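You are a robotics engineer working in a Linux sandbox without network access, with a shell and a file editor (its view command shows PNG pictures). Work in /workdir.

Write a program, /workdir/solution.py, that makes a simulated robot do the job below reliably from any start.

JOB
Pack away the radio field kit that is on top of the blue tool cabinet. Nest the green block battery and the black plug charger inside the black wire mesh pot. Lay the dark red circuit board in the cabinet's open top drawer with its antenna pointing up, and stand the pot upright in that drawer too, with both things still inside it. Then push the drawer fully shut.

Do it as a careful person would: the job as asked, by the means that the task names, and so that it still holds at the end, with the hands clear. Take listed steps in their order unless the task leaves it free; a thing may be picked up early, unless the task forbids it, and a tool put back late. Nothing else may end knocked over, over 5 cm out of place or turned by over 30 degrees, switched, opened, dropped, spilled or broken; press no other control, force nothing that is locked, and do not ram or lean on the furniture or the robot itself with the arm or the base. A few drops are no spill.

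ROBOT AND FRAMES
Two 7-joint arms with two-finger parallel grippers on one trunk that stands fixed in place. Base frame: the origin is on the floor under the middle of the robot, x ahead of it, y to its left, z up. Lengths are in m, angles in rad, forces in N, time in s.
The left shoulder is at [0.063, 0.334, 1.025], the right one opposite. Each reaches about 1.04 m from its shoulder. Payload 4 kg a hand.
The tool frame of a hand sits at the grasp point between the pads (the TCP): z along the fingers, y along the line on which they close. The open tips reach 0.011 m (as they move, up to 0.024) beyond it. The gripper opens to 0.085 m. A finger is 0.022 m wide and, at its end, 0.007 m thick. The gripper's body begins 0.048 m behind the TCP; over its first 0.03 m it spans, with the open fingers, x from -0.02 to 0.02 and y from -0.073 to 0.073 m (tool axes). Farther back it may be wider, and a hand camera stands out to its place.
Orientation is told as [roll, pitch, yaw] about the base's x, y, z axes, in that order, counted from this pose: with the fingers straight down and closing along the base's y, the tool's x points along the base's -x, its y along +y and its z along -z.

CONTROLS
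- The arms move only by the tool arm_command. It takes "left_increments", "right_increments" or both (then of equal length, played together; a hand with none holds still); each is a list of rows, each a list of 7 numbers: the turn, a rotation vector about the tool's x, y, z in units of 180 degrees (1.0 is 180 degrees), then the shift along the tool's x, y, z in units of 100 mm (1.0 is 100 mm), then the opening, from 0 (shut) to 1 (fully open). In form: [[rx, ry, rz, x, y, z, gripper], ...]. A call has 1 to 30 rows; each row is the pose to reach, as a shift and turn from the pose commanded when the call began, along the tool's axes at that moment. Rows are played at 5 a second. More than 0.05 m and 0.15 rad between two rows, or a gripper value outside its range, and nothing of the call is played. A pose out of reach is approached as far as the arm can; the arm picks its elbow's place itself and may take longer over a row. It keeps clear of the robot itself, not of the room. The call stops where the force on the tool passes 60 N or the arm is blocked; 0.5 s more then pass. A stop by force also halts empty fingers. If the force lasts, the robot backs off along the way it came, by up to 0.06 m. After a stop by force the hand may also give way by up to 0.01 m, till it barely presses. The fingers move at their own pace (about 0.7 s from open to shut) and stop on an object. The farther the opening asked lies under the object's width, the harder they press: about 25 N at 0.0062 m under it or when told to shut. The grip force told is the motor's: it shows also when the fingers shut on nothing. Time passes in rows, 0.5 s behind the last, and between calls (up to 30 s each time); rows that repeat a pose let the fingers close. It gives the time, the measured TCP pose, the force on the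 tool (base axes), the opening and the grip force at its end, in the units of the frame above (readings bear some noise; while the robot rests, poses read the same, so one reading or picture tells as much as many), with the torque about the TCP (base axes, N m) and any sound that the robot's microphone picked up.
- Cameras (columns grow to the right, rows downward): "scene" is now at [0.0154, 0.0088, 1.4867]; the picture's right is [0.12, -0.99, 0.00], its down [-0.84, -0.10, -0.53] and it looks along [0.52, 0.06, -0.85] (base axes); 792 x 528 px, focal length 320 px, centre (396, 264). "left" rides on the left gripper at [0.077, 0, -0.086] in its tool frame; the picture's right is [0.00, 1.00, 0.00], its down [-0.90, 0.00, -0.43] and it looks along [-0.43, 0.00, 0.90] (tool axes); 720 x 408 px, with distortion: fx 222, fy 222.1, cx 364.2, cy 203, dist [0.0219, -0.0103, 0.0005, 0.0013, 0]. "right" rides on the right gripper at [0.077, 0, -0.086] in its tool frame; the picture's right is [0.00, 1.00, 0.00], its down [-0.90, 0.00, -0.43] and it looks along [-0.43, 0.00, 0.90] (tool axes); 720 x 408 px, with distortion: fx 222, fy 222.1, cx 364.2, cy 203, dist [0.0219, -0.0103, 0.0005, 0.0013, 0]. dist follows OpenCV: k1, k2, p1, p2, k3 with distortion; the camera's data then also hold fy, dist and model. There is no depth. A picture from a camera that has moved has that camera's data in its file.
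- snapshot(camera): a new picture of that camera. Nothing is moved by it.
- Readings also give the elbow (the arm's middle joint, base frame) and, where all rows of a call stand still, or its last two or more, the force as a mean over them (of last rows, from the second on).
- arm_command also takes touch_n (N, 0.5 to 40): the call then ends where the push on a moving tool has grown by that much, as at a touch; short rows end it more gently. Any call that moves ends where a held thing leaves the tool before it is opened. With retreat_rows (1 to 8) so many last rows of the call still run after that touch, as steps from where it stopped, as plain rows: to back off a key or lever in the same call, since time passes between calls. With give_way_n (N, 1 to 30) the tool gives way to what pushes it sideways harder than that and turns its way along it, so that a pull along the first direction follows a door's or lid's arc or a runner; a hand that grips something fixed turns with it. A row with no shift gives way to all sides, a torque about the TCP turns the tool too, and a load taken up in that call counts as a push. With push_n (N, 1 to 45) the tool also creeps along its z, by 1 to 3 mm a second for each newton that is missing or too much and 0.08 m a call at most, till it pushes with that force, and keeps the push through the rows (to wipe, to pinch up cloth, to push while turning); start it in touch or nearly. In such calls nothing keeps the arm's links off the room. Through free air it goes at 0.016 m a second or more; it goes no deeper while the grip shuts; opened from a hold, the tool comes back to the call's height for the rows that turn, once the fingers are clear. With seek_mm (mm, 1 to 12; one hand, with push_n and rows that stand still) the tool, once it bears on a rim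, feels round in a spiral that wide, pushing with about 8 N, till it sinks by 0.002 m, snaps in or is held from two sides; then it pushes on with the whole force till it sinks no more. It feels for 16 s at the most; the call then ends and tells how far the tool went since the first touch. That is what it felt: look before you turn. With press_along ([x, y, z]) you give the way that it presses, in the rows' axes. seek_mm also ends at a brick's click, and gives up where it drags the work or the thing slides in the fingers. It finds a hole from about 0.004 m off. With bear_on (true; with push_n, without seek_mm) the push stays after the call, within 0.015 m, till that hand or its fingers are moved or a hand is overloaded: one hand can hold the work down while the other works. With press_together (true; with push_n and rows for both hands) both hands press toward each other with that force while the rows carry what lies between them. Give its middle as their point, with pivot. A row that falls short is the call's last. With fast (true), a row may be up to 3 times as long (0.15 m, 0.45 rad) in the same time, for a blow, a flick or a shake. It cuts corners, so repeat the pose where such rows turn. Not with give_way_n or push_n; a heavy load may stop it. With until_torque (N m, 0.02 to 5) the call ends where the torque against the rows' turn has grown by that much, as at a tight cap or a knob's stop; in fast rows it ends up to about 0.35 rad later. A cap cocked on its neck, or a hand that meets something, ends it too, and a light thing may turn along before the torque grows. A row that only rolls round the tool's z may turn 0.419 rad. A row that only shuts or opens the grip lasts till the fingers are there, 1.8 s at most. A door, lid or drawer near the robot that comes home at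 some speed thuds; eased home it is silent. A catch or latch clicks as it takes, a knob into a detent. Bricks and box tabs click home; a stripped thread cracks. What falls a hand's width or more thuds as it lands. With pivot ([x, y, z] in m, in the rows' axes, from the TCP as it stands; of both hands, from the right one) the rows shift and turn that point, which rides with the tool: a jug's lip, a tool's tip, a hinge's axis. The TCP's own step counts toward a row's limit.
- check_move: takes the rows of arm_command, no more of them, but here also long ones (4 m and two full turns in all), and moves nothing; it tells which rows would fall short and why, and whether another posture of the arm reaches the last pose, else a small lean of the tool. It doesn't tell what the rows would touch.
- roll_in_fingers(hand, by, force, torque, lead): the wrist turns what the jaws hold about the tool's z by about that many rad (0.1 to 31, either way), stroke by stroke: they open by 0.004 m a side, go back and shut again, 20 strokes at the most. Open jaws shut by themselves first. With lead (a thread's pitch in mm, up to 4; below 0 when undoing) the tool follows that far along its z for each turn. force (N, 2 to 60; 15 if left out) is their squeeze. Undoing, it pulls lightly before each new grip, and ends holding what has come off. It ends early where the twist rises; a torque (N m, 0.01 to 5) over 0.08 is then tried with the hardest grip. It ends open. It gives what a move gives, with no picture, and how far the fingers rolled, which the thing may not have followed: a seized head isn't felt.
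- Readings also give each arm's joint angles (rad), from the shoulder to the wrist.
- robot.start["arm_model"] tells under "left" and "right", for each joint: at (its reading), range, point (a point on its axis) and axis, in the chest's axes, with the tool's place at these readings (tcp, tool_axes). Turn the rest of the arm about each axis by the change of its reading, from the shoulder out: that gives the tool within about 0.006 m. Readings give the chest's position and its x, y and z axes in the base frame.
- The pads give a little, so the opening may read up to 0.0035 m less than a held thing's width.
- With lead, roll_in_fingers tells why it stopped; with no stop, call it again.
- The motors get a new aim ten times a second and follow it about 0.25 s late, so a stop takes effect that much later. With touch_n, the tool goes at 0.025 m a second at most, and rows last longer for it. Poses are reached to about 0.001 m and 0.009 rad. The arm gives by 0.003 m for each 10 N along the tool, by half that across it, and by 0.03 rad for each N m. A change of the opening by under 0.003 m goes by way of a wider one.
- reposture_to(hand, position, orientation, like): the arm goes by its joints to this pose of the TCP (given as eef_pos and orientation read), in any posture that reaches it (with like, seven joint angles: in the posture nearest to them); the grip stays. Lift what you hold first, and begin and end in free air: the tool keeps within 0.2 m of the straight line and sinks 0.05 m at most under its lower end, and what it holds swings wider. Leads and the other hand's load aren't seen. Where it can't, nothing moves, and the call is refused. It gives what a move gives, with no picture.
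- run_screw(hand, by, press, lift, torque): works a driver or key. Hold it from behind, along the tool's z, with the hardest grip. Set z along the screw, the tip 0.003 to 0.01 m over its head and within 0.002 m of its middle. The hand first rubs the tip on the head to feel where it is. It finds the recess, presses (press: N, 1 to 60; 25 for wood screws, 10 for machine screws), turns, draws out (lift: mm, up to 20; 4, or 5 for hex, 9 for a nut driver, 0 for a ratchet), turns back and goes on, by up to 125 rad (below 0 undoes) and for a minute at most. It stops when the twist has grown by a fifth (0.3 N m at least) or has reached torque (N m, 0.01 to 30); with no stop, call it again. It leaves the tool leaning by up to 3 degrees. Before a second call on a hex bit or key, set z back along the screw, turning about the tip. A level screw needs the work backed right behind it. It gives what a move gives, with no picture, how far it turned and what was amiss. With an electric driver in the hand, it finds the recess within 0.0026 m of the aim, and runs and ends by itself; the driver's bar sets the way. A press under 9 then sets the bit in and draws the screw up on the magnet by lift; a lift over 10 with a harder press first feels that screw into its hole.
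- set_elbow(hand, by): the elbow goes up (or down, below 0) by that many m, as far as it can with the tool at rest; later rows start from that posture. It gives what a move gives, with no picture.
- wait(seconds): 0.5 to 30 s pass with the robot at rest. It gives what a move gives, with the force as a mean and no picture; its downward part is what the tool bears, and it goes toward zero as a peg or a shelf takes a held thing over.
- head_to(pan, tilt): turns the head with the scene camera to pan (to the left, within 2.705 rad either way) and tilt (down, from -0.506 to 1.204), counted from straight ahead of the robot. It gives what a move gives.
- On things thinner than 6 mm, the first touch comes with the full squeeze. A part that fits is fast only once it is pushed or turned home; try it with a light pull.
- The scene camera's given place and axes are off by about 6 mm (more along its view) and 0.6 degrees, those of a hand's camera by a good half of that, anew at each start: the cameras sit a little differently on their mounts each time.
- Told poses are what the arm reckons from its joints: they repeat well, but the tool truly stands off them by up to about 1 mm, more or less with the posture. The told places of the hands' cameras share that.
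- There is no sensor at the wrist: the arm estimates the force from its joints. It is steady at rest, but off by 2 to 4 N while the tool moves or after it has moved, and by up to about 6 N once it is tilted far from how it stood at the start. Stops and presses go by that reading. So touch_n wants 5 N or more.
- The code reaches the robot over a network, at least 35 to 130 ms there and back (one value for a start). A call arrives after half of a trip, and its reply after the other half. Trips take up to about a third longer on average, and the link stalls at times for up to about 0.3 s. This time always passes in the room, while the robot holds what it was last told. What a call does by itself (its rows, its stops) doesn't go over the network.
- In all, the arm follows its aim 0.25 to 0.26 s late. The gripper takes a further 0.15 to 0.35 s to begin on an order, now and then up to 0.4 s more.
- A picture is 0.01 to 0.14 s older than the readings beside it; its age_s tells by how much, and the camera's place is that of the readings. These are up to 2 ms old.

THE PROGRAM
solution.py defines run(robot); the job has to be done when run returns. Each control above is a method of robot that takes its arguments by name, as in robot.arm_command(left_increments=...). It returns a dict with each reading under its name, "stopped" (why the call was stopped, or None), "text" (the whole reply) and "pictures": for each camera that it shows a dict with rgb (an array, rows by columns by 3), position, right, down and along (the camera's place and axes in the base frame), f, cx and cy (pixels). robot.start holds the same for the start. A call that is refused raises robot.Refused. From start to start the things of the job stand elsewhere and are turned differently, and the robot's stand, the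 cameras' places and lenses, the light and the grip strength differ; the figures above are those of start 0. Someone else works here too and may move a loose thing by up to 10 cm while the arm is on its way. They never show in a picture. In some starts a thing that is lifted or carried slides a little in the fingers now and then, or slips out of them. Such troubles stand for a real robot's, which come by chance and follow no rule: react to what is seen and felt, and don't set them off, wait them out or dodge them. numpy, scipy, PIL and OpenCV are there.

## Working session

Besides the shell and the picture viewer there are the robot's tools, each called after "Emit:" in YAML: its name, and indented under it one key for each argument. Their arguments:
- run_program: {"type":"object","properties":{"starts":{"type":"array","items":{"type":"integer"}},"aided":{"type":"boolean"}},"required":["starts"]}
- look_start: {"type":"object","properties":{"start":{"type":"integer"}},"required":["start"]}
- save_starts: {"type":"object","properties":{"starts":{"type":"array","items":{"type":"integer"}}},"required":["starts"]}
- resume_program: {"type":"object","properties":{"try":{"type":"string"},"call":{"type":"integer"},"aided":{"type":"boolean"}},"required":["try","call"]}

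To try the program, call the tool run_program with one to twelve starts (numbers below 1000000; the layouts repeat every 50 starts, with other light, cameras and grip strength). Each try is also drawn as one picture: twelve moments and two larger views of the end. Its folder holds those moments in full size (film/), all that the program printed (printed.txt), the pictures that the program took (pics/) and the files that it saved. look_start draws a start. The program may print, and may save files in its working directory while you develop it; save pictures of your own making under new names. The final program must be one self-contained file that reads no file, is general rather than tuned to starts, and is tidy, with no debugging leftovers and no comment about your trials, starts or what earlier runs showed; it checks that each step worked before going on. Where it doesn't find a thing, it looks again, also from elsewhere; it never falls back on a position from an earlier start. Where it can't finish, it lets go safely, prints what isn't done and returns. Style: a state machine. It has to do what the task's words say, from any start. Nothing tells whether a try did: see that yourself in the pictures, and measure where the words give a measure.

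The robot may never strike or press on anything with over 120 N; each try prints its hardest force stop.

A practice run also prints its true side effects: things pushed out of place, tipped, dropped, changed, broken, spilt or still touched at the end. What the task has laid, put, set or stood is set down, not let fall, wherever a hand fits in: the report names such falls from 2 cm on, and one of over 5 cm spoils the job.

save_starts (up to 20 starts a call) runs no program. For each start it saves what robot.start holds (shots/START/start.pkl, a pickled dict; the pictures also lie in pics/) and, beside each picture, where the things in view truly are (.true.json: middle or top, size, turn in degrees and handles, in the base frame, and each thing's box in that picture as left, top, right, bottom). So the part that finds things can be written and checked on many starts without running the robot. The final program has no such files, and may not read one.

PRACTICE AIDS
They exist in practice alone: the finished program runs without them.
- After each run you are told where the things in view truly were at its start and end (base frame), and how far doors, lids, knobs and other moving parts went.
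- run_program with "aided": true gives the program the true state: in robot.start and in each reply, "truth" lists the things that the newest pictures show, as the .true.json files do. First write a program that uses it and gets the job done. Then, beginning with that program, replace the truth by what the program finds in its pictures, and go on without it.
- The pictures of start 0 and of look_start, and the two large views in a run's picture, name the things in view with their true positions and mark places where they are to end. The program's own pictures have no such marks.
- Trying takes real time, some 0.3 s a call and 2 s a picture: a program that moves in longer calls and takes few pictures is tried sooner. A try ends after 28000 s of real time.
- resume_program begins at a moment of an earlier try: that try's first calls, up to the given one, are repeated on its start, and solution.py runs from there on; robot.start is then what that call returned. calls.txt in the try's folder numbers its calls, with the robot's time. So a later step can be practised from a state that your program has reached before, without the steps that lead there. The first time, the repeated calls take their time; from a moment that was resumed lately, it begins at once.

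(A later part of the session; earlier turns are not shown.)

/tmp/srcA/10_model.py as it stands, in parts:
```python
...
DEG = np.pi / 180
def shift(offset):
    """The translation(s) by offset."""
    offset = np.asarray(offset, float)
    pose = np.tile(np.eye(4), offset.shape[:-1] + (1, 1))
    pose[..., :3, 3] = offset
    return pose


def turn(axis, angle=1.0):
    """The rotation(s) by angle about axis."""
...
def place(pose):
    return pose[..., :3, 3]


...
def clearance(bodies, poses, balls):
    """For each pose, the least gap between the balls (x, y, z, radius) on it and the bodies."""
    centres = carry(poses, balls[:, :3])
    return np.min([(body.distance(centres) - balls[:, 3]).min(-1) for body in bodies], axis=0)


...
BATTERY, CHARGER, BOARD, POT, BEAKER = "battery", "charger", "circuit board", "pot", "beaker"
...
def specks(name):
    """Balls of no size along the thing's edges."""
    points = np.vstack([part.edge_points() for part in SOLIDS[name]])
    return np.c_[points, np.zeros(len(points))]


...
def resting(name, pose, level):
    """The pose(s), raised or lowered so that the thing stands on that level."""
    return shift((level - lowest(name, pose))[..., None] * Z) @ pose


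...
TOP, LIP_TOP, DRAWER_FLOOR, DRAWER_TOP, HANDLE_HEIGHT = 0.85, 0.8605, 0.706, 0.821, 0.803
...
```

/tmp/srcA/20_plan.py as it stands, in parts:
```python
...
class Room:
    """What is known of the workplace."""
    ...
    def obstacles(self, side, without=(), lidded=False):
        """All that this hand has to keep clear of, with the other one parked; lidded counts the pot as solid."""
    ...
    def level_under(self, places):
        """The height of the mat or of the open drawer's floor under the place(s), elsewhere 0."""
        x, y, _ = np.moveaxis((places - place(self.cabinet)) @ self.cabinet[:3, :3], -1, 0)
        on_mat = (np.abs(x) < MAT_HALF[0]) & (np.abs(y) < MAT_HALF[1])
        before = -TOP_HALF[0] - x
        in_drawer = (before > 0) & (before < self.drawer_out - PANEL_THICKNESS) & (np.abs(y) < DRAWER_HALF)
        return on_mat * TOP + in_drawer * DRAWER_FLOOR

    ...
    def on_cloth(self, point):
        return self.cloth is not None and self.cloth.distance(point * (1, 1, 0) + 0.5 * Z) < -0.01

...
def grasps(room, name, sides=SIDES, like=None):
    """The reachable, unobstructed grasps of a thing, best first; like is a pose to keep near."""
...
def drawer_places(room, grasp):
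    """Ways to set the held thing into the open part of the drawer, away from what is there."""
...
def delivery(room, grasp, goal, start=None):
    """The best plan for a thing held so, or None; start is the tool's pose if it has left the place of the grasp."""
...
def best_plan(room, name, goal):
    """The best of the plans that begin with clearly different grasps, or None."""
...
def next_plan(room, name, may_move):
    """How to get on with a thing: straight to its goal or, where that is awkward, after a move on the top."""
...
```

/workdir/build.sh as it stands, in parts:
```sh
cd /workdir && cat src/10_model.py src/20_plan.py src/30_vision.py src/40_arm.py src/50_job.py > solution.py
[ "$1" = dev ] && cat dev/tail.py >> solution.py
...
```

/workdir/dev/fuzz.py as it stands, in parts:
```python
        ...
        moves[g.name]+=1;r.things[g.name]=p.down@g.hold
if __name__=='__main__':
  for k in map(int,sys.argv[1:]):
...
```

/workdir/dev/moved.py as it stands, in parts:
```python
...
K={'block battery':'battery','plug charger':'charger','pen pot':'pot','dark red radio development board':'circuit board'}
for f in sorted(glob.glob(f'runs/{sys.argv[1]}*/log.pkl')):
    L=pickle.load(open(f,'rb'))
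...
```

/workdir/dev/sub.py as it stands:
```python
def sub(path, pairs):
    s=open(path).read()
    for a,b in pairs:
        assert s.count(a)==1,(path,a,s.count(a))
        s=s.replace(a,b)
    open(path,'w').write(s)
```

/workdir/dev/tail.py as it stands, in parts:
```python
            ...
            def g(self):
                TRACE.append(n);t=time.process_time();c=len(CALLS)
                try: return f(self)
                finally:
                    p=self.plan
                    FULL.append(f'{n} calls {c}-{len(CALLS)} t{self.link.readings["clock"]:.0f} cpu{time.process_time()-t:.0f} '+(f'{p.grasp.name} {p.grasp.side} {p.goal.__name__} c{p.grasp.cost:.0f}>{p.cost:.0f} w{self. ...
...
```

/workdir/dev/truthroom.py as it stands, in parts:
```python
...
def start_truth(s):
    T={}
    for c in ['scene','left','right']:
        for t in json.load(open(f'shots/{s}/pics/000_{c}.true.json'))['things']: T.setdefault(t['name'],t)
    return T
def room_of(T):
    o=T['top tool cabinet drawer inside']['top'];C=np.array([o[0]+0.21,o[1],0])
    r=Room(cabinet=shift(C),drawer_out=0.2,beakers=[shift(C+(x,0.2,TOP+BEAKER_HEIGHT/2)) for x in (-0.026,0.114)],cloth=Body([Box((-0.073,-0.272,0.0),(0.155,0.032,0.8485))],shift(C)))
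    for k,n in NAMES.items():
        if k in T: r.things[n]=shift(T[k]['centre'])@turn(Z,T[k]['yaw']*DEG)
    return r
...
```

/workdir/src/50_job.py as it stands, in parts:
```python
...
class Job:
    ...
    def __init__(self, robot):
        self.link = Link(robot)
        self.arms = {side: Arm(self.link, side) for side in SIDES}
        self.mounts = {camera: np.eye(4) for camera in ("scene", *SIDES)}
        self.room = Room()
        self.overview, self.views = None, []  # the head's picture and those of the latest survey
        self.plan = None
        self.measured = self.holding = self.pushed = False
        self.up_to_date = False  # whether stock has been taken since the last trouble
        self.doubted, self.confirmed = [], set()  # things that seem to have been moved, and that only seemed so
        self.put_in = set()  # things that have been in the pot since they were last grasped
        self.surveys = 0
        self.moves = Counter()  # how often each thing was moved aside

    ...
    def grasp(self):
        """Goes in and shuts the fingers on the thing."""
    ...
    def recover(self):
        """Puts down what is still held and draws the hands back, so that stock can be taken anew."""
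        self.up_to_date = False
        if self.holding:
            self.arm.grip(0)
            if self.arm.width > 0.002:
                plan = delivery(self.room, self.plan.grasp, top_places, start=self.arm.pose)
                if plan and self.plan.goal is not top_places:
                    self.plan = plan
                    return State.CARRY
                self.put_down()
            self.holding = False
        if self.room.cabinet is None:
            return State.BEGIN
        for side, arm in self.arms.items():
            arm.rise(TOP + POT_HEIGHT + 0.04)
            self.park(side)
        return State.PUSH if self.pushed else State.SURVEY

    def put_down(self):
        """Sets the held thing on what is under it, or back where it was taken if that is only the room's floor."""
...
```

```bash
cd /workdir && pkill -f dev/reg.py; python3 - <<'E'
import sys;sys.path.insert(0,'dev')
from sub import sub
sub('src/50_job.py',[
('''                self.put_down()
            self.holding = False
''','''                self.put_down()
            self.holding = False
            self.moves.clear()
'''),
('''# how often each thing was moved aside''','''# how often each thing has been moved aside since one was last lost'''),
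])
E
sh build.sh; cp -r src dev/src_032
wc -l solution.py; awk 'length>120{print "long: "FNR}' solution.py; grep -n -i "truth\|pickle\|open(\|debug\|trial\b\|start [0-9]\|TODO\|practice\|import os\|import time" solution.py; python3 - <<'E'
import ast,re,collections
s=open('/workdir/solution.py').read();t=ast.parse(s)
words=collections.Counter(re.findall(r'[A-Za-z_]\w*',s))
names=set()
for n in ast.walk(t):
    if isinstance(n,(ast.FunctionDef,ast.ClassDef)): names.add(n.name)
    if isinstance(n,ast.Name) and isinstance(n.ctx,ast.Store): names.add(n.id)
    if isinstance(n,ast.alias): names.add(n.asname or n.name)
    if isinstance(n,ast.Attribute) and isinstance(n.ctx,ast.Store): names.add(n.attr)
print('used once:',sorted(k for k in names if words[k]==1))
E
tail -5 solution.py; md5sum solution.py
```

```text
1837 solution.py
used once: ['check', 'check_drawer', 'choose', 'give_up', 'inspect', 'look_again', 'measure', 'nest', 'push', 'recover', 'set_down', 'take_stock']
        return State.DONE


def run(robot):
    Job(robot).run()
05223fedc288357f96e41d916770d665  solution.py
```

Emit:
run_program:
  starts: [40,41,42,43,44,45,46,47,48,49]

```text
start 40: the program ran to its end; ended at 291 s after 146 calls; force stops 0; side effects: none; picture: runs/032_start40/film.png
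truly, at the start (base frame, m): block battery middle [0.602, -0.014, 0.874], turned -149.0 degrees; pen pot middle [0.547, -0.116, 0.899], turned 170.0 degrees; plug charger middle [0.564, 0.196, 0.862], turned 33.0 degrees; dark red radio development board middle [0.572, -0.323, 0.858], turned -70.0 degrees; top tool cabinet drawer inside top [0.516, -0.09, 0.706], turned -90.0 degrees; top tool cabinet drawer middle [0.419, -0.09, 0.741], slid to 0.2 (shut 0.0, open 0.375); empty beaker middle [0.7, 0.11, 0.897], turned -90.0 degrees; TARE key middle [0.461, 0.347, 0.822], slid to -0.0 (shut 0.0, open 0.002); parts scale middle [0.515, 0.385, 0.811], turned -90.0 degrees
truly, at the end (base frame, m): top tool cabinet drawer middle [0.619, -0.09, 0.741], slid to -0.0 (shut 0.0, open 0.375); TARE key middle [0.461, 0.347, 0.822], slid to -0.0 (shut 0.0, open 0.002); parts scale middle [0.515, 0.385, 0.811], turned -90.0 degrees; purple pasted board middle [0.515, 0.54, 0.801], turned -78.0 degrees
truly, parts that move: top tool cabinet drawer slides from 0 (shut) to 375 (open) mm: 200 at the start, -0 to 200 on the way, -0 at the end; TARE key slides from 0 (shut) to 2 (open) mm: -0 at the start, -0 to -0 on the way, -0 at the end; hot plate switch turns from -12 (shut) to 12 (open) degrees: -12 at the start, -12 to -12 on the way, -12 at the end; hot plate heat knob turns from -120 (shut) to 120 (open) degrees: -0 at the start, -0 to -0 on the way, -0 at the end; hot plate cooling rotor turns from 0 (shut) to 360 (open) degrees: 0 at the start, 0 to 0 on the way, 0 at the end
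The battery is in the pot.
The charger has been moved.
The charger has been moved.
The charger is in the pot.
The circuit board is in the drawer.
The pot is in the drawer.
The drawer is shut, and the job is done.

start 41: the program ran to its end; ended at 269 s after 129 calls; force stops 0; side effects: none; picture: runs/032_start41/film.png
truly, at the start (base frame, m): block battery middle [0.908, -0.017, 0.874], turned -20.0 degrees; pen pot middle [0.735, 0.08, 0.899], turned -17.0 degrees; plug charger middle [0.725, 0.169, 0.862], turned -172.0 degrees; dark red radio development board middle [0.717, -0.144, 0.858], turned -50.0 degrees; top tool cabinet drawer inside top [0.666, -0.09, 0.706], turned -90.0 degrees; top tool cabinet drawer middle [0.569, -0.09, 0.741], slid to 0.2 (shut 0.0, open 0.375); stub antenna middle [0.711, -0.198, 0.896], turned -50.0 degrees; radio module middle [0.709, -0.183, 0.867], turned -50.0 degrees; TARE key middle [0.611, 0.347, 0.822], slid to -0.0 (shut 0.0, open 0.002)
truly, at the end (base frame, m): block battery middle [0.779, 0.058, 0.724], turned -128.0 degrees; pen pot middle [0.79, 0.05, 0.755], turned -19.0 degrees; plug charger middle [0.808, 0.051, 0.761], turned -18.0 degrees; dark red radio development board middle [0.758, -0.228, 0.714], turned -20.0 degrees; top tool cabinet drawer middle [0.769, -0.09, 0.741], slid to -0.0 (shut 0.0, open 0.375); TARE key middle [0.611, 0.347, 0.822], slid to -0.0 (shut 0.0, open 0.002)
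truly, parts that move: top tool cabinet drawer slides from 0 (shut) to 375 (open) mm: 200 at the start, -0 to 200 on the way, -0 at the end; TARE key slides from 0 (shut) to 2 (open) mm: -0 at the start, -0 to -0 on the way, -0 at the end; hot plate switch turns from -12 (shut) to 12 (open) degrees: -12 at the start, -12 to -12 on the way, -12 at the end; hot plate heat knob turns from -120 (shut) to 120 (open) degrees: -0 at the start, -0 to -0 on the way, -0 at the end; hot plate cooling rotor turns from 0 (shut) to 360 (open) degrees: 0 at the start, 0 to 0 on the way, 0 at the end
The battery is in the pot.
The charger is in the pot.
The circuit board is in the drawer.
The pot is in the drawer.
The drawer is shut, and the job is done.

start 42: the program ran to its end; ended at 880 s after 476 calls; force stops 0; side effects: none; picture: runs/032_start42/film.png
truly, at the start (base frame, m): block battery middle [0.768, 0.1, 0.874], turned 90.0 degrees; pen pot middle [0.789, -0.05, 0.899], turned 70.0 degrees; plug charger middle [0.906, 0.041, 0.862], turned -61.0 degrees; dark red radio development board middle [0.802, -0.27, 0.858], turned 4.0 degrees; top tool cabinet drawer inside top [0.716, -0.04, 0.706], turned -90.0 degrees; top tool cabinet drawer middle [0.619, -0.04, 0.741], slid to 0.2 (shut 0.0, open 0.375)
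truly, at the end (base frame, m): block battery middle [0.767, -0.147, 0.867], turned -82.0 degrees; pen pot middle [0.759, -0.145, 0.899], turned 57.0 degrees; plug charger middle [0.756, -0.163, 0.893], turned 75.0 degrees; dark red radio development board middle [0.802, -0.27, 0.858], turned 4.0 degrees; top tool cabinet drawer inside top [0.716, -0.04, 0.706], turned -90.0 degrees; top tool cabinet drawer middle [0.619, -0.04, 0.741], slid to 0.2 (shut 0.0, open 0.375)
truly, parts that move: top tool cabinet drawer slides from 0 (shut) to 375 (open) mm: 200 at the start, 200 to 200 on the way, 200 at the end; TARE key slides from 0 (shut) to 2 (open) mm: -0 at the start, -0 to -0 on the way, -0 at the end; hot plate switch turns from -12 (shut) to 12 (open) degrees: -12 at the start, -12 to -12 on the way, -12 at the end; hot plate heat knob turns from -120 (shut) to 120 (open) degrees: -0 at the start, -0 to -0 on the way, -0 at the end; hot plate cooling rotor turns from 0 (shut) to 360 (open) degrees: 0 at the start, 0 to 0 on the way, 0 at the end
CARRY: the right arm did not get through: stopped in row 10 (right hand): the held thing left the tool; the commanded pose is now the measured one
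The pot is on a handier spot.
The battery is in the pot.
The charger is on a handier spot.
CARRY: the left arm did not get through: stopped in row 8 (left hand): the held thing left the tool; the commanded pose is now the measured one
The charger is in the pot.
CHOOSE: the circuit board cannot be reached
CHOOSE: the circuit board cannot be reached
CHOOSE: the circuit board cannot be reached
CHOOSE: the circuit board cannot be reached
CHOOSE: the circuit board cannot be reached
CHOOSE: the circuit board cannot be reached
CHOOSE: the circuit board cannot be reached
CHOOSE: the circuit board cannot be reached
CHOOSE: the circuit board cannot be reached
CHOOSE: the circuit board cannot be reached
CHOOSE: the circuit board cannot be reached
Not done: the circuit board is not in the drawer; the pot is not in the drawer; the drawer is not shut.

start 43: the program ran to its end; ended at 303 s after 151 calls; force stops 0; side effects: none; picture: runs/032_start43/film.png
truly, at the start (base frame, m): block battery middle [0.712, 0.138, 0.874], turned 170.0 degrees; pen pot middle [0.643, -0.029, 0.899], turned -104.0 degrees; plug charger middle [0.825, 0.099, 0.862], turned -163.0 degrees; dark red radio development board middle [0.63, -0.234, 0.858], turned 132.0 degrees; top tool cabinet drawer inside top [0.566, 0.01, 0.706], turned -90.0 degrees; top tool cabinet drawer middle [0.469, 0.01, 0.741], slid to 0.2 (shut 0.0, open 0.375); stub antenna middle [0.635, -0.18, 0.896], turned 132.0 degrees; radio module middle [0.637, -0.195, 0.867], turned 132.0 degrees
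truly, at the end (base frame, m): top tool cabinet drawer middle [0.669, 0.01, 0.741], slid to -0.0 (shut 0.0, open 0.375); TARE key middle [0.511, 0.447, 0.822], slid to -0.0 (shut 0.0, open 0.002); parts scale middle [0.565, 0.485, 0.811], turned -90.0 degrees
truly, parts that move: top tool cabinet drawer slides from 0 (shut) to 375 (open) mm: 200 at the start, -0 to 200 on the way, -0 at the end; TARE key slides from 0 (shut) to 2 (open) mm: -0 at the start, -0 to -0 on the way, -0 at the end; hot plate switch turns from -12 (shut) to 12 (open) degrees: -12 at the start, -12 to -12 on the way, -12 at the end; hot plate heat knob turns from -120 (shut) to 120 (open) degrees: -0 at the start, -0 to -0 on the way, -0 at the end; hot plate cooling rotor turns from 0 (shut) to 360 (open) degrees: 0 at the start, 0 to 0 on the way, 0 at the end
The battery is in the pot.
The charger has been moved.
The charger is in the pot.
The circuit board is in the drawer.
The pot is in the drawer.
The drawer is shut, and the job is done.

start 44: the program ran to its end; ended at 490 s after 202 calls; force stops 0; side effects: none; picture: runs/032_start44/film.png
truly, at the start (base frame, m): block battery middle [0.913, 0.146, 0.874], turned 81.0 degrees; pen pot middle [0.83, 0.103, 0.899], turned -82.0 degrees; plug charger middle [0.71, 0.228, 0.862], turned -13.0 degrees; dark red radio development board middle [0.73, -0.183, 0.858], turned 142.0 degrees; top tool cabinet drawer inside top [0.666, 0.01, 0.706], turned -90.0 degrees; top tool cabinet drawer middle [0.569, 0.01, 0.741], slid to 0.2 (shut 0.0, open 0.375); stub antenna middle [0.725, -0.128, 0.896], turned 142.0 degrees; radio module middle [0.73, -0.142, 0.867], turned 142.0 degrees
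truly, at the end (base frame, m): top tool cabinet drawer middle [0.769, 0.01, 0.741], slid to -0.0 (shut 0.0, open 0.375); TARE key middle [0.611, 0.447, 0.822], slid to -0.0 (shut 0.0, open 0.002)
truly, parts that move: top tool cabinet drawer slides from 0 (shut) to 375 (open) mm: 200 at the start, -0 to 200 on the way, -0 at the end; TARE key slides from 0 (shut) to 2 (open) mm: -0 at the start, -0 to -0 on the way, -0 at the end; hot plate switch turns from -12 (shut) to 12 (open) degrees: -12 at the start, -12 to -12 on the way, -12 at the end; hot plate heat knob turns from -120 (shut) to 120 (open) degrees: -0 at the start, -0 to -0 on the way, -0 at the end; hot plate cooling rotor turns from 0 (shut) to 360 (open) degrees: 0 at the start, 0 to 0 on the way, 0 at the end; development board RESET button slides from 0 (shut) to 1 (open) mm: -0 at the start, -0 to -0 on the way, -0 at the end; second tool cabinet drawer slides from 0 (shut) to 375 (open) mm: 0 at the start, 0 to 0 on the way, 0 at the end
The pot is on a handier spot.
The battery is on a handier spot.
The battery is in the pot.
The charger is in the pot.
The circuit board is in the drawer.
The pot is in the drawer.
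The drawer is shut, and the job is done.

start 45: the program ran to its end; ended at 393 s after 198 calls; force stops 0; side effects: none; picture: runs/032_start45/film.png
truly, at the start (base frame, m): block battery middle [0.968, 0.063, 0.874], turned 40.0 degrees; pen pot middle [0.888, 0.062, 0.899], turned 179.0 degrees; plug charger middle [0.733, 0.197, 0.862], turned -114.0 degrees; dark red radio development board middle [0.748, -0.226, 0.859], turned -123.0 degrees; top tool cabinet drawer inside top [0.716, -0.04, 0.706], turned -90.0 degrees; top tool cabinet drawer middle [0.619, -0.04, 0.741], slid to 0.2 (shut 0.0, open 0.375)
truly, at the end (base frame, m): block battery middle [0.842, 0.012, 0.719], turned -92.0 degrees; pen pot middle [0.84, -0.003, 0.755], turned 164.0 degrees; plug charger middle [0.84, -0.007, 0.739], turned 88.0 degrees; dark red radio development board middle [0.806, -0.213, 0.714], turned -168.0 degrees; top tool cabinet drawer middle [0.819, -0.04, 0.741], slid to 0.0 (shut 0.0, open 0.375)
truly, parts that move: top tool cabinet drawer slides from 0 (shut) to 375 (open) mm: 200 at the start, -0 to 200 on the way, 0 at the end; TARE key slides from 0 (shut) to 2 (open) mm: -0 at the start, -0 to -0 on the way, -0 at the end; hot plate switch turns from -12 (shut) to 12 (open) degrees: -12 at the start, -12 to -12 on the way, -12 at the end; hot plate heat knob turns from -120 (shut) to 120 (open) degrees: -0 at the start, -0 to -0 on the way, -0 at the end
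The pot is on a handier spot.
The battery is in the pot.
The charger has been moved.
CHECK: the charger does not show in the pot
The circuit board is in the drawer.
The pot is in the drawer.
The drawer is shut, and the job is done.

start 46: the program ran to its end; ended at 280 s after 132 calls; force stops 0; side effects: none; picture: runs/032_start46/film.png
truly, at the start (base frame, m): block battery middle [0.773, 0.195, 0.874], turned 132.0 degrees; pen pot middle [0.714, -0.055, 0.899], turned -94.0 degrees; plug charger middle [0.746, 0.057, 0.862], turned 30.0 degrees; dark red radio development board middle [0.711, -0.346, 0.858], turned 142.0 degrees; top tool cabinet drawer inside top [0.666, -0.09, 0.706], turned -90.0 degrees; top tool cabinet drawer middle [0.569, -0.09, 0.741], slid to 0.2 (shut 0.0, open 0.375)
truly, at the end (base frame, m): block battery middle [0.785, -0.014, 0.724], turned -4.0 degrees; pen pot middle [0.792, -0.021, 0.755], turned -83.0 degrees; plug charger middle [0.79, -0.019, 0.749], turned 159.0 degrees; dark red radio development board middle [0.758, -0.265, 0.714], turned 173.0 degrees; top tool cabinet drawer middle [0.769, -0.09, 0.741], slid to -0.0 (shut 0.0, open 0.375); TARE key middle [0.611, 0.347, 0.822], slid to -0.0 (shut 0.0, open 0.002)
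truly, parts that move: top tool cabinet drawer slides from 0 (shut) to 375 (open) mm: 200 at the start, -0 to 200 on the way, -0 at the end; TARE key slides from 0 (shut) to 2 (open) mm: -0 at the start, -0 to -0 on the way, -0 at the end; hot plate switch turns from -12 (shut) to 12 (open) degrees: -12 at the start, -12 to -12 on the way, -12 at the end; hot plate heat knob turns from -120 (shut) to 120 (open) degrees: -0 at the start, -0 to -0 on the way, -0 at the end; hot plate cooling rotor turns from 0 (shut) to 360 (open) degrees: 0 at the start, 0 to 0 on the way, 0 at the end
The battery is in the pot.
The charger is in the pot.
The circuit board is in the drawer.
The pot is in the drawer.
The drawer is shut, and the job is done.

start 47: the program ran to its end; ended at 292 s after 138 calls; force stops 0; side effects: none; picture: runs/032_start47/film.png
truly, at the start (base frame, m): block battery middle [0.654, 0.164, 0.874], turned -31.0 degrees; pen pot middle [0.704, -0.056, 0.899], turned 170.0 degrees; plug charger middle [0.671, 0.251, 0.862], turned 39.0 degrees; dark red radio development board middle [0.703, -0.27, 0.858], turned 171.0 degrees; top tool cabinet drawer inside top [0.616, -0.04, 0.706], turned -90.0 degrees; top tool cabinet drawer middle [0.519, -0.04, 0.741], slid to 0.2 (shut 0.0, open 0.375)
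truly, at the end (base frame, m): block battery middle [0.737, -0.012, 0.719], turned -44.0 degrees; pen pot middle [0.741, -0.005, 0.755], turned -172.0 degrees; plug charger middle [0.744, -0.011, 0.74], turned -139.0 degrees; dark red radio development board middle [0.706, -0.214, 0.714], turned -175.0 degrees; top tool cabinet drawer middle [0.719, -0.04, 0.741], slid to -0.0 (shut 0.0, open 0.375); TARE key middle [0.561, 0.397, 0.822], slid to -0.0 (shut 0.0, open 0.002)
truly, parts that move: top tool cabinet drawer slides from 0 (shut) to 375 (open) mm: 200 at the start, -0 to 200 on the way, -0 at the end; TARE key slides from 0 (shut) to 2 (open) mm: -0 at the start, -0 to -0 on the way, -0 at the end; hot plate switch turns from -12 (shut) to 12 (open) degrees: -12 at the start, -12 to -12 on the way, -12 at the end; hot plate heat knob turns from -120 (shut) to 120 (open) degrees: -0 at the start, -0 to -0 on the way, -0 at the end; hot plate cooling rotor turns from 0 (shut) to 360 (open) degrees: 0 at the start, 0 to 0 on the way, 0 at the end; second tool cabinet drawer slides from 0 (shut) to 375 (open) mm: 0 at the start, 0 to 0 on the way, 0 at the end
The battery is in the pot.
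The charger is in the pot.
The circuit board is in the drawer.
The pot is in the drawer.
The drawer is shut, and the job is done.

start 48: the program ran to its end; ended at 318 s after 157 calls; force stops 0; side effects: none; picture: runs/032_start48/film.png
truly, at the start (base frame, m): block battery middle [0.94, 0.045, 0.874], turned -126.0 degrees; pen pot middle [0.749, -0.039, 0.899], turned 108.0 degrees; plug charger middle [0.896, 0.261, 0.862], turned 159.0 degrees; dark red radio development board middle [0.796, -0.171, 0.858], turned 173.0 degrees; top tool cabinet drawer inside top [0.716, -0.04, 0.706], turned -90.0 degrees; top tool cabinet drawer middle [0.619, -0.04, 0.741], slid to 0.2 (shut 0.0, open 0.375)
truly, at the end (base frame, m): block battery middle [0.853, 0.064, 0.719], turned -13.0 degrees; pen pot middle [0.839, 0.067, 0.755], turned 125.0 degrees; plug charger middle [0.82, 0.068, 0.753], turned 167.0 degrees; dark red radio development board middle [0.821, -0.145, 0.714], turned 158.0 degrees; top tool cabinet drawer middle [0.819, -0.04, 0.741], slid to -0.0 (shut 0.0, open 0.375)
truly, parts that move: top tool cabinet drawer slides from 0 (shut) to 375 (open) mm: 200 at the start, -0 to 200 on the way, -0 at the end; TARE key slides from 0 (shut) to 2 (open) mm: -0 at the start, -0 to -0 on the way, -0 at the end; hot plate switch turns from -12 (shut) to 12 (open) degrees: -12 at the start, -12 to -12 on the way, -12 at the end; hot plate heat knob turns from -120 (shut) to 120 (open) degrees: -0 at the start, -0 to -0 on the way, -0 at the end; hot plate cooling rotor turns from 0 (shut) to 360 (open) degrees: 0 at the start, 0 to 0 on the way, 0 at the end; fourth tool cabinet drawer slides from 0 (shut) to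 375 (open) mm: 0 at the start, 0 to 0 on the way, 0 at the end
The battery is in the pot.
The charger is on a handier spot.
The charger is in the pot.
The circuit board is in the drawer.
The pot is in the drawer.
The drawer is shut, and the job is done.

start 49: the program ran to its end; ended at 520 s after 260 calls; force stops 0; side effects: none; picture: runs/032_start49/film.png
truly, at the start (base frame, m): block battery middle [0.928, 0.082, 0.874], turned -59.0 degrees; pen pot middle [0.743, -0.062, 0.899], turned 8.0 degrees; plug charger middle [0.796, 0.07, 0.862], turned -158.0 degrees; dark red radio development board middle [0.731, -0.274, 0.859], turned -94.0 degrees; top tool cabinet drawer inside top [0.716, -0.04, 0.706], turned -90.0 degrees; top tool cabinet drawer middle [0.619, -0.04, 0.741], slid to 0.2 (shut 0.0, open 0.375)
truly, at the end (base frame, m): block battery middle [0.832, -0.003, 0.719], turned 127.0 degrees; pen pot middle [0.839, -0.007, 0.755], turned 28.0 degrees; plug charger middle [0.836, -0.005, 0.759], turned -49.0 degrees; top tool cabinet drawer middle [0.819, -0.04, 0.741], slid to -0.0 (shut 0.0, open 0.375)
truly, parts that move: top tool cabinet drawer slides from 0 (shut) to 375 (open) mm: 200 at the start, -0 to 200 on the way, -0 at the end; TARE key slides from 0 (shut) to 2 (open) mm: -0 at the start, -0 to -0 on the way, -0 at the end; hot plate switch turns from -12 (shut) to 12 (open) degrees: -12 at the start, -12 to -12 on the way, -12 at the end; hot plate heat knob turns from -120 (shut) to 120 (open) degrees: -0 at the start, -0 to -0 on the way, -0 at the end; hot plate cooling rotor turns from 0 (shut) to 360 (open) degrees: 0 at the start, 0 to 0 on the way, 0 at the end; BTN0 button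 slides from 0 (shut) to 1 (open) mm: -0 at the start, -0 to -0 on the way, -0 at the end
CARRY: the right arm did not get through: stopped in row 11 (right hand): the held thing left the tool; the commanded pose is now the measured one
The pot is on a handier spot.
GRASP: the fingers did not get the battery
The battery is in the pot.
The charger is in the pot.
The circuit board is in the drawer.
The pot is in the drawer.
The drawer is shut, and the job is done.
```

```bash
cd /workdir; ls runs/032_start40 runs/032_start40/pics | head -30; cat > dev/ends.py <<'E'
# ends.py PREFIX: the program's last board check, pot check and drawer check of each try
import glob,sys,cv2,numpy as np
tiles=[]
for d in sorted(glob.glob(f'runs/{sys.argv[1]}*')):
    if 'Not done' in open(d+'/printed.txt').read(): continue
    P=sorted(glob.glob(d+'/pics/*.png'));row=[]
    for k,f in zip((-5,-2,-1),(P[-5],P[-2],P[-1])):
        im=cv2.imread(f);h,w=im.shape[:2];r=100 if k!=-1 else 200
        im=cv2.resize(im[h//2-r:h//2+r,w//2-r:w//2+r],(250,250),interpolation=cv2.INTER_CUBIC)
        row.append((255*(im/255.)**0.7).astype(np.uint8))
    im=np.hstack(row);cv2.putText(im,d.split('_')[1],(5,20),0,0.6,(0,255,255),2);tiles.append(im)
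tiles+=[0*tiles[0]]*(len(tiles)%2)
cv2.imwrite('v/a.png',np.vstack([np.hstack(tiles[i:i+2]) for i in range(0,len(tiles),2)]))
E
python3 dev/ends.py 032
```

```text
runs/032_start40:
calls.txt
film
film.png
pics
printed.txt
solution.py

runs/032_start40/pics:
000_left.json
000_left.png
000_right.json
000_right.png
000_scene.json
000_scene.png
006_scene.json
006_scene.png
012_right.json
012_right.png
017_right.json
017_right.png
025_left.json
025_left.png
030_left.json
030_left.png
038_right.json
038_right.png
042_right.json
042_right.png
046_right.json
```

View /workdir/v/a.png

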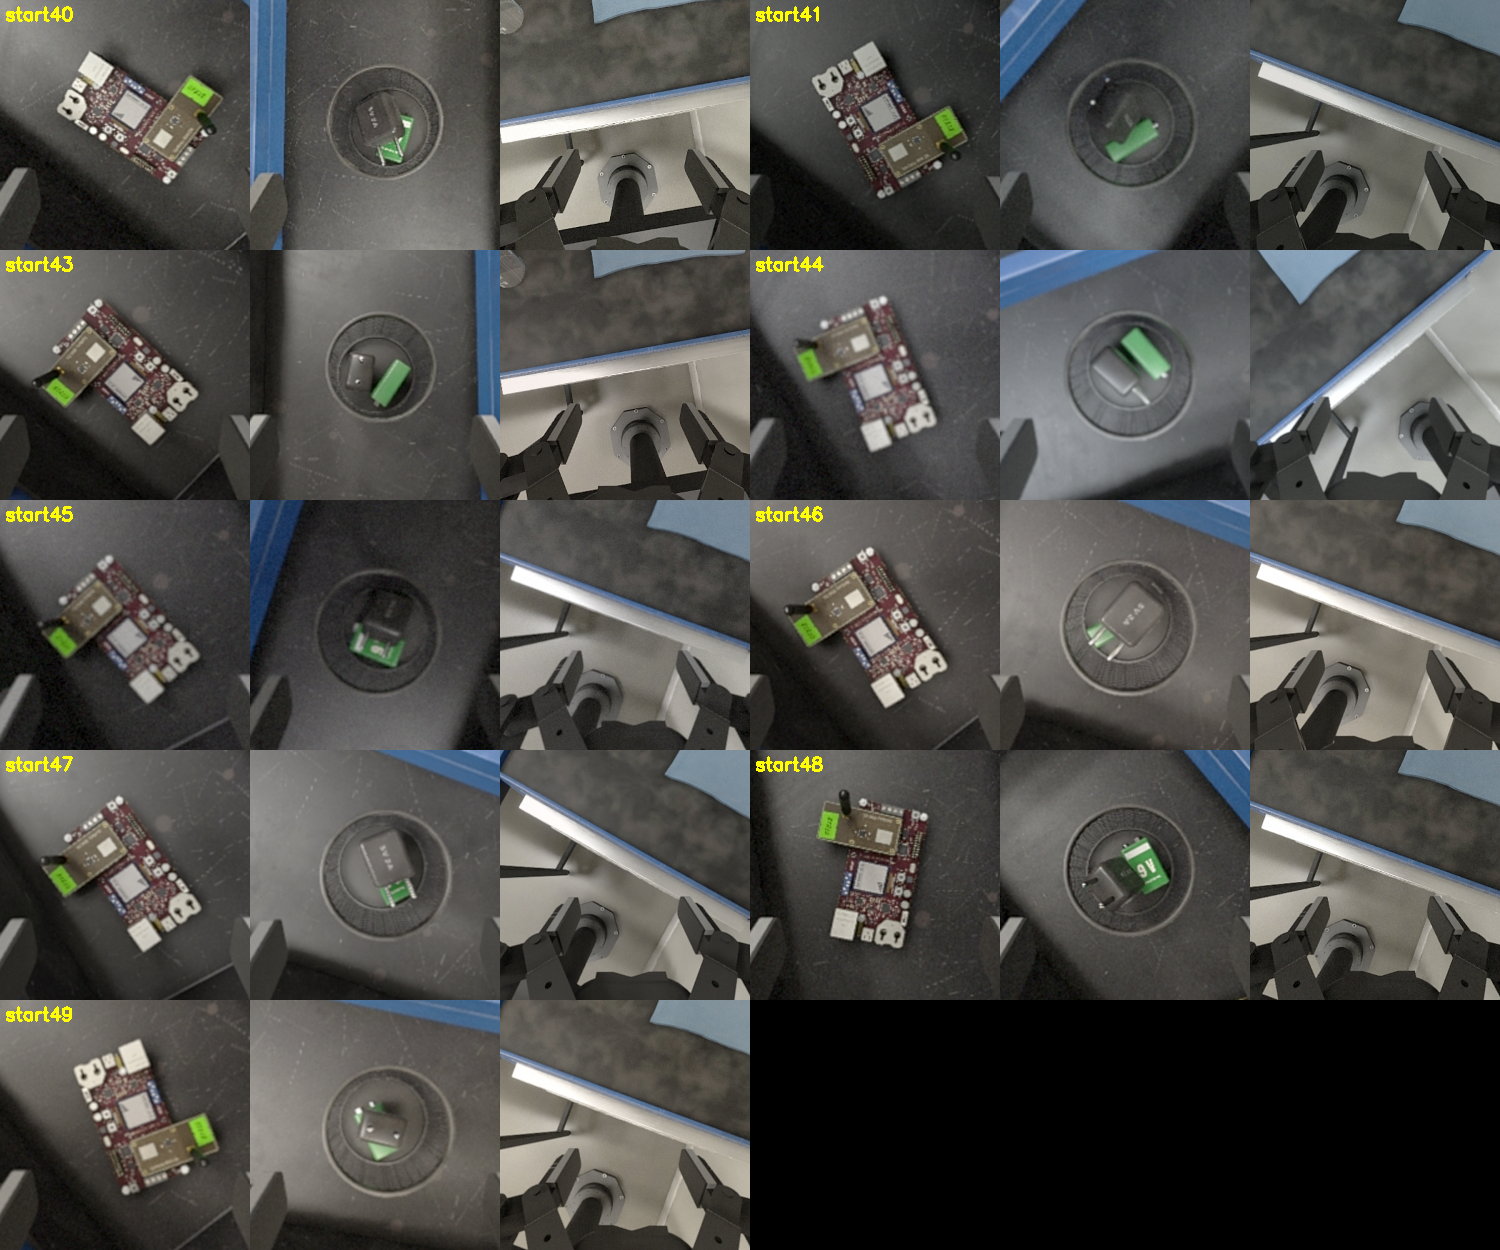

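View /workdir/runs/032_start42/film.png

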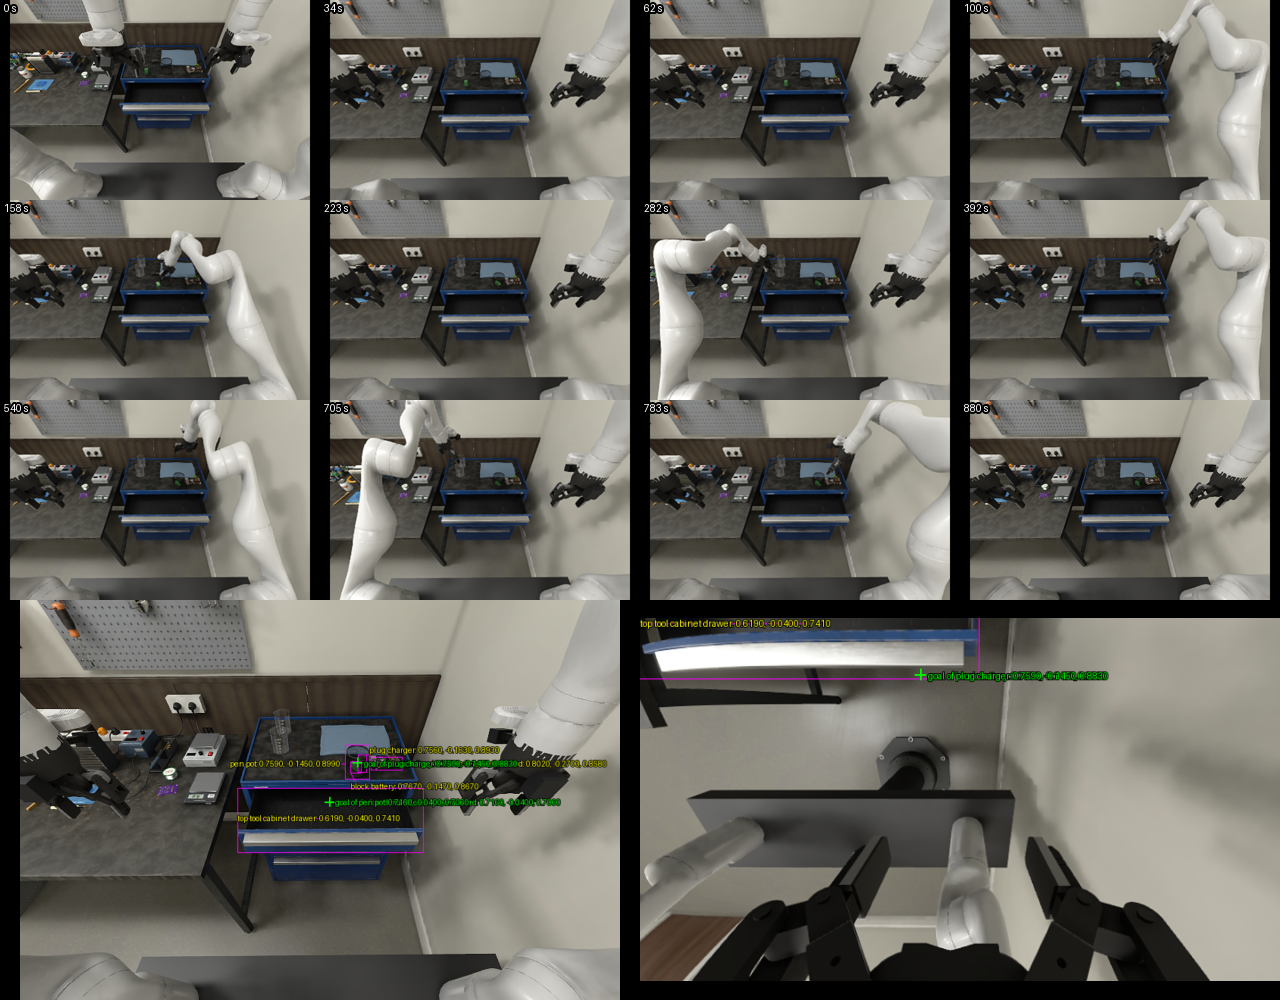

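```bash
cd /workdir && cat dev/truthroom.py dev/t2.py; cat > dev/w26.py <<'E'
import sys,time
for f in('src/10_model.py','src/20_plan.py'):exec(open(f).read())
cab=shift([0.926,-0.04,0])
for pot in ([0.759,-0.145,0.899],[0.759,-0.05,0.899],[0.759,0.1,0.899]):
    room=Room(cab,0.2,things={POT:shift(pot),BOARD:shift([0.802,-0.27,0.858])@turn(Z,4*DEG)})
    G=grasps(room,BOARD);print(pot,len(G),[(g.side,round(g.width,3),round(g.cost,1),len(drawer_places(room,g)),bool(delivery(room,g,drawer_places))) for g in G[:12:3]])
    p=best_plan(room,POT,top_places);print('  pot aside',p and np.round(place(p.down@p.grasp.hold),3))
E
python3 dev/w26.py
```

```text
import json,pickle,time
NAMES={'block battery':BATTERY,'plug charger':CHARGER,'pen pot':POT,'dark red radio development board':BOARD}
def start_truth(s):
    T={}
    for c in ['scene','left','right']:
        for t in json.load(open(f'shots/{s}/pics/000_{c}.true.json'))['things']: T.setdefault(t['name'],t)
    return T
def room_of(T):
    o=T['top tool cabinet drawer inside']['top'];C=np.array([o[0]+0.21,o[1],0])
    r=Room(cabinet=shift(C),drawer_out=0.2,beakers=[shift(C+(x,0.2,TOP+BEAKER_HEIGHT/2)) for x in (-0.026,0.114)],cloth=Body([Box((-0.073,-0.272,0.0),(0.155,0.032,0.8485))],shift(C)))
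    for k,n in NAMES.items():
        if k in T: r.things[n]=shift(T[k]['centre'])@turn(Z,T[k]['yaw']*DEG)
    return r
def tilt(p):return np.degrees(np.arccos(np.clip(-p[2,2],-1,1)))
import sys
for f in('src/10_model.py','src/20_plan.py','dev/truthroom.py'):exec(open(f).read())
for s in map(int,sys.argv[1:]):
    r=room_of(start_truth(s));out=f'{s:2d}';t0=time.time();moves=Counter()
    for n in(BATTERY,CHARGER,BOARD,POT):
      while True:
        p=next_plan(r,n,lambda k:moves[k]<2)
        if not p: out+=f' | {n[:3]} NONE';break
        g=p.grasp;H=p.down@g.hold
        out+=f' | {g.name[:3]} {g.side[0]} c{g.cost:.0f} t{tilt(g.pose):.0f} >c{p.cost:.0f} t{tilt(p.down):.0f}'
        if p.goal is top_places:
            moves[g.name]+=1;r.things[g.name]=H;out+=' MOVE'+str(np.round((place(H)-place(r.cabinet))[:2],2));continue
        if p.goal is nestings: del r.things[n];r.nested.add(n)
        else: r.things[n]=H
        break
    P=pushes(r)
    print(out,'| push',P[0][0][0] if P else None,'%.0f'%tilt(P[0][1]) if P else '','%.0fs'%(time.time()-t0),flush=True)
[0.759, -0.145, 0.899] 0 []
  pot aside [ 0.761 -0.1    0.899]
[0.759, -0.05, 0.899] 24 [('right', np.float64(0.022), np.float64(2.6), 31, True), ('right', np.float64(0.022), np.float64(3.3), 30, True), ('right', np.float64(0.022), np.float64(4.6), 31, True), ('right', np.float64(0.022), np.float64(5.5), 44, True)]
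  pot aside [ 0.761 -0.08   0.899]
[0.759, 0.1, 0.899] 24 [('right', np.float64(0.022), np.float64(2.6), 31, True), ('right', np.float64(0.022), np.float64(3.3), 30, True), ('right', np.float64(0.022), np.float64(4.6), 31, True), ('right', np.float64(0.022), np.float64(5.5), 44, True)]
  pot aside [0.761 0.2   0.899]
```

```bash
cd /workdir && grep -h "has been moved" runs/01[5-8]_*/printed.txt runs/02[5-9]_*/printed.txt runs/03*/printed.txt | sort | uniq -c; python3 - <<'E'
import sys
for f in('src/10_model.py','src/20_plan.py','dev/truthroom.py'):exec(open(f).read())
R=[room_of(start_truth(s)) for s in range(40)]
print(Counter(round(float(place(r.cabinet)[0]),2) for r in R))
for n in (BOARD,POT,BATTERY,CHARGER):
    A=np.array([place(r.things[n])-place(r.cabinet) for r in R if n in r.things]);print(n,A.min(0).round(3)[:2],A.max(0).round(3)[:2],'abs x max',max(place(r.things[n])[0] for r in R if n in r.things))
E
cat > dev/fuzz2.py <<'E'
# fuzz2.py a b : board and pot (filled) as at the starts, with any turn and shoved by up to 10 cm
import sys,os
S=os.environ.get('SRC','src')
for f in(S+'/10_model.py',S+'/20_plan.py','dev/truthroom.py'):exec(open(f).read())
R=[room_of(start_truth(s)) for s in range(40)];far=[r for r in R if place(r.cabinet)[0]>0.85]
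def case(k):
    rng=np.random.default_rng(k)
    while True:
        r=far[rng.integers(len(far))];r=replace(r,things={n:r.things[n] for n in (BOARD,POT)},nested={BATTERY,CHARGER})
        d=lambda:rng.uniform(0.04,0.1)*place(turn(Z,rng.uniform(0,7))@shift(X))
        r.things[BOARD]=shift(d()*(k%2))@r.things[BOARD]@turn(Z,rng.uniform(0,7))
        r.things[POT]=shift(d())@r.things[POT] if k%4<2 else r.cabinet@shift([rng.uniform(-0.17,-0.12),rng.uniform(-0.15,-0.02),0.899])
        ok=True
        for n in (BOARD,POT):
            r.things[n]=resting(n,r.things[n],TOP+0.004*r.on_cloth(place(r.things[n])))
            ok&=r.level_under(place(r.things[n]))==TOP and clearance(r.obstacles('left',without=[n],lidded=True),r.things[n][None],specks(n))[0]>0
        if ok: return r
def solve(r):
    out=''
    for n in (BOARD,POT):
        moves=Counter()
        while True:
            p=next_plan(r,n,lambda k:moves[k]<2)
            if not p: return False,out+' NONE:'+n[:3]
            g=p.grasp;out+=f' {g.name[:3]}{g.width*1000:.0f} c{g.cost:.0f}>{p.cost:.0f}';r.things[g.name]=p.down@g.hold
            if p.goal is drawer_places: break
            moves[g.name]+=1;out+='M'
    return True,out
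if __name__=='__main__':
  ks=range(int(sys.argv[1]),int(sys.argv[2])) if len(sys.argv)==3 else map(int,sys.argv[1].split(','))
  for k in ks:
    r=case(k);B=r.things[BOARD];txt=f'C{np.round(place(r.cabinet)[:2],2)} board{np.round(place(B)[:2],2)} yaw{np.degrees(np.arctan2(B[1,0],B[0,0])):.0f} pot{np.round((place(r.things[POT])-place(B))[:2],2)}'
    ok,out=solve(r);print(k,'OK' if ok else 'FAIL',txt,out,flush=True)
E
export OMP_NUM_THREADS=1; time (timeout 540 python3 dev/fuzz2.py 0 60 > /tmp/f2a.txt & timeout 540 python3 dev/fuzz2.py 60 120 > /tmp/f2b.txt; wait); cat /tmp/f2[ab].txt | wc -l; grep -h FAIL /tmp/f2[ab].txt
```

```text
      1 The battery has been moved.
     13 The charger has been moved.
      2 The pot has been moved.
Counter({0.78: 11, 0.88: 9, 0.73: 6, 0.93: 6, 0.83: 6, 0.98: 2})
circuit board [-0.188 -0.278] [-0.113 -0.037] abs x max 0.842
pot [-0.183 -0.133] [0.042 0.208] abs x max 0.913
battery [-0.204 -0.094] [0.077 0.292] abs x max 0.963
charger [-0.195 -0.013] [0.056 0.302] abs x max 0.919
120
6 FAIL C[0.98 0.01] board[ 0.84 -0.19] yaw56 pot[-0.02  0.1 ]  NONE:cir
15 FAIL C[ 0.93 -0.04] board[ 0.82 -0.18] yaw-7 pot[-0.04  0.11]  NONE:cir
59 FAIL C[0.88 0.01] board[ 0.81 -0.19] yaw-40 pot[-0.06  0.05]  NONE:cir
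79 FAIL C[ 0.93 -0.04] board[ 0.81 -0.17] yaw65 pot[-0.05  0.1 ]  NONE:cir
91 FAIL C[ 0.93 -0.04] board[ 0.83 -0.25] yaw-52 pot[-0.04  0.09]  NONE:cir
98 FAIL C[0.98 0.01] board[ 0.84 -0.19] yaw-10 pot[0.01 0.14]  NONE:cir
103 FAIL C[ 0.93 -0.04] board[ 0.87 -0.2 ] yaw121 pot[-0.11  0.04]  NONE:cir
114 FAIL C[ 0.88 -0.09] board[ 0.69 -0.33] yaw-4 pot[0.02 0.11]  NONE:cir
real	6m16.828s
user	11m59.737s
sys	0m21.457s
```

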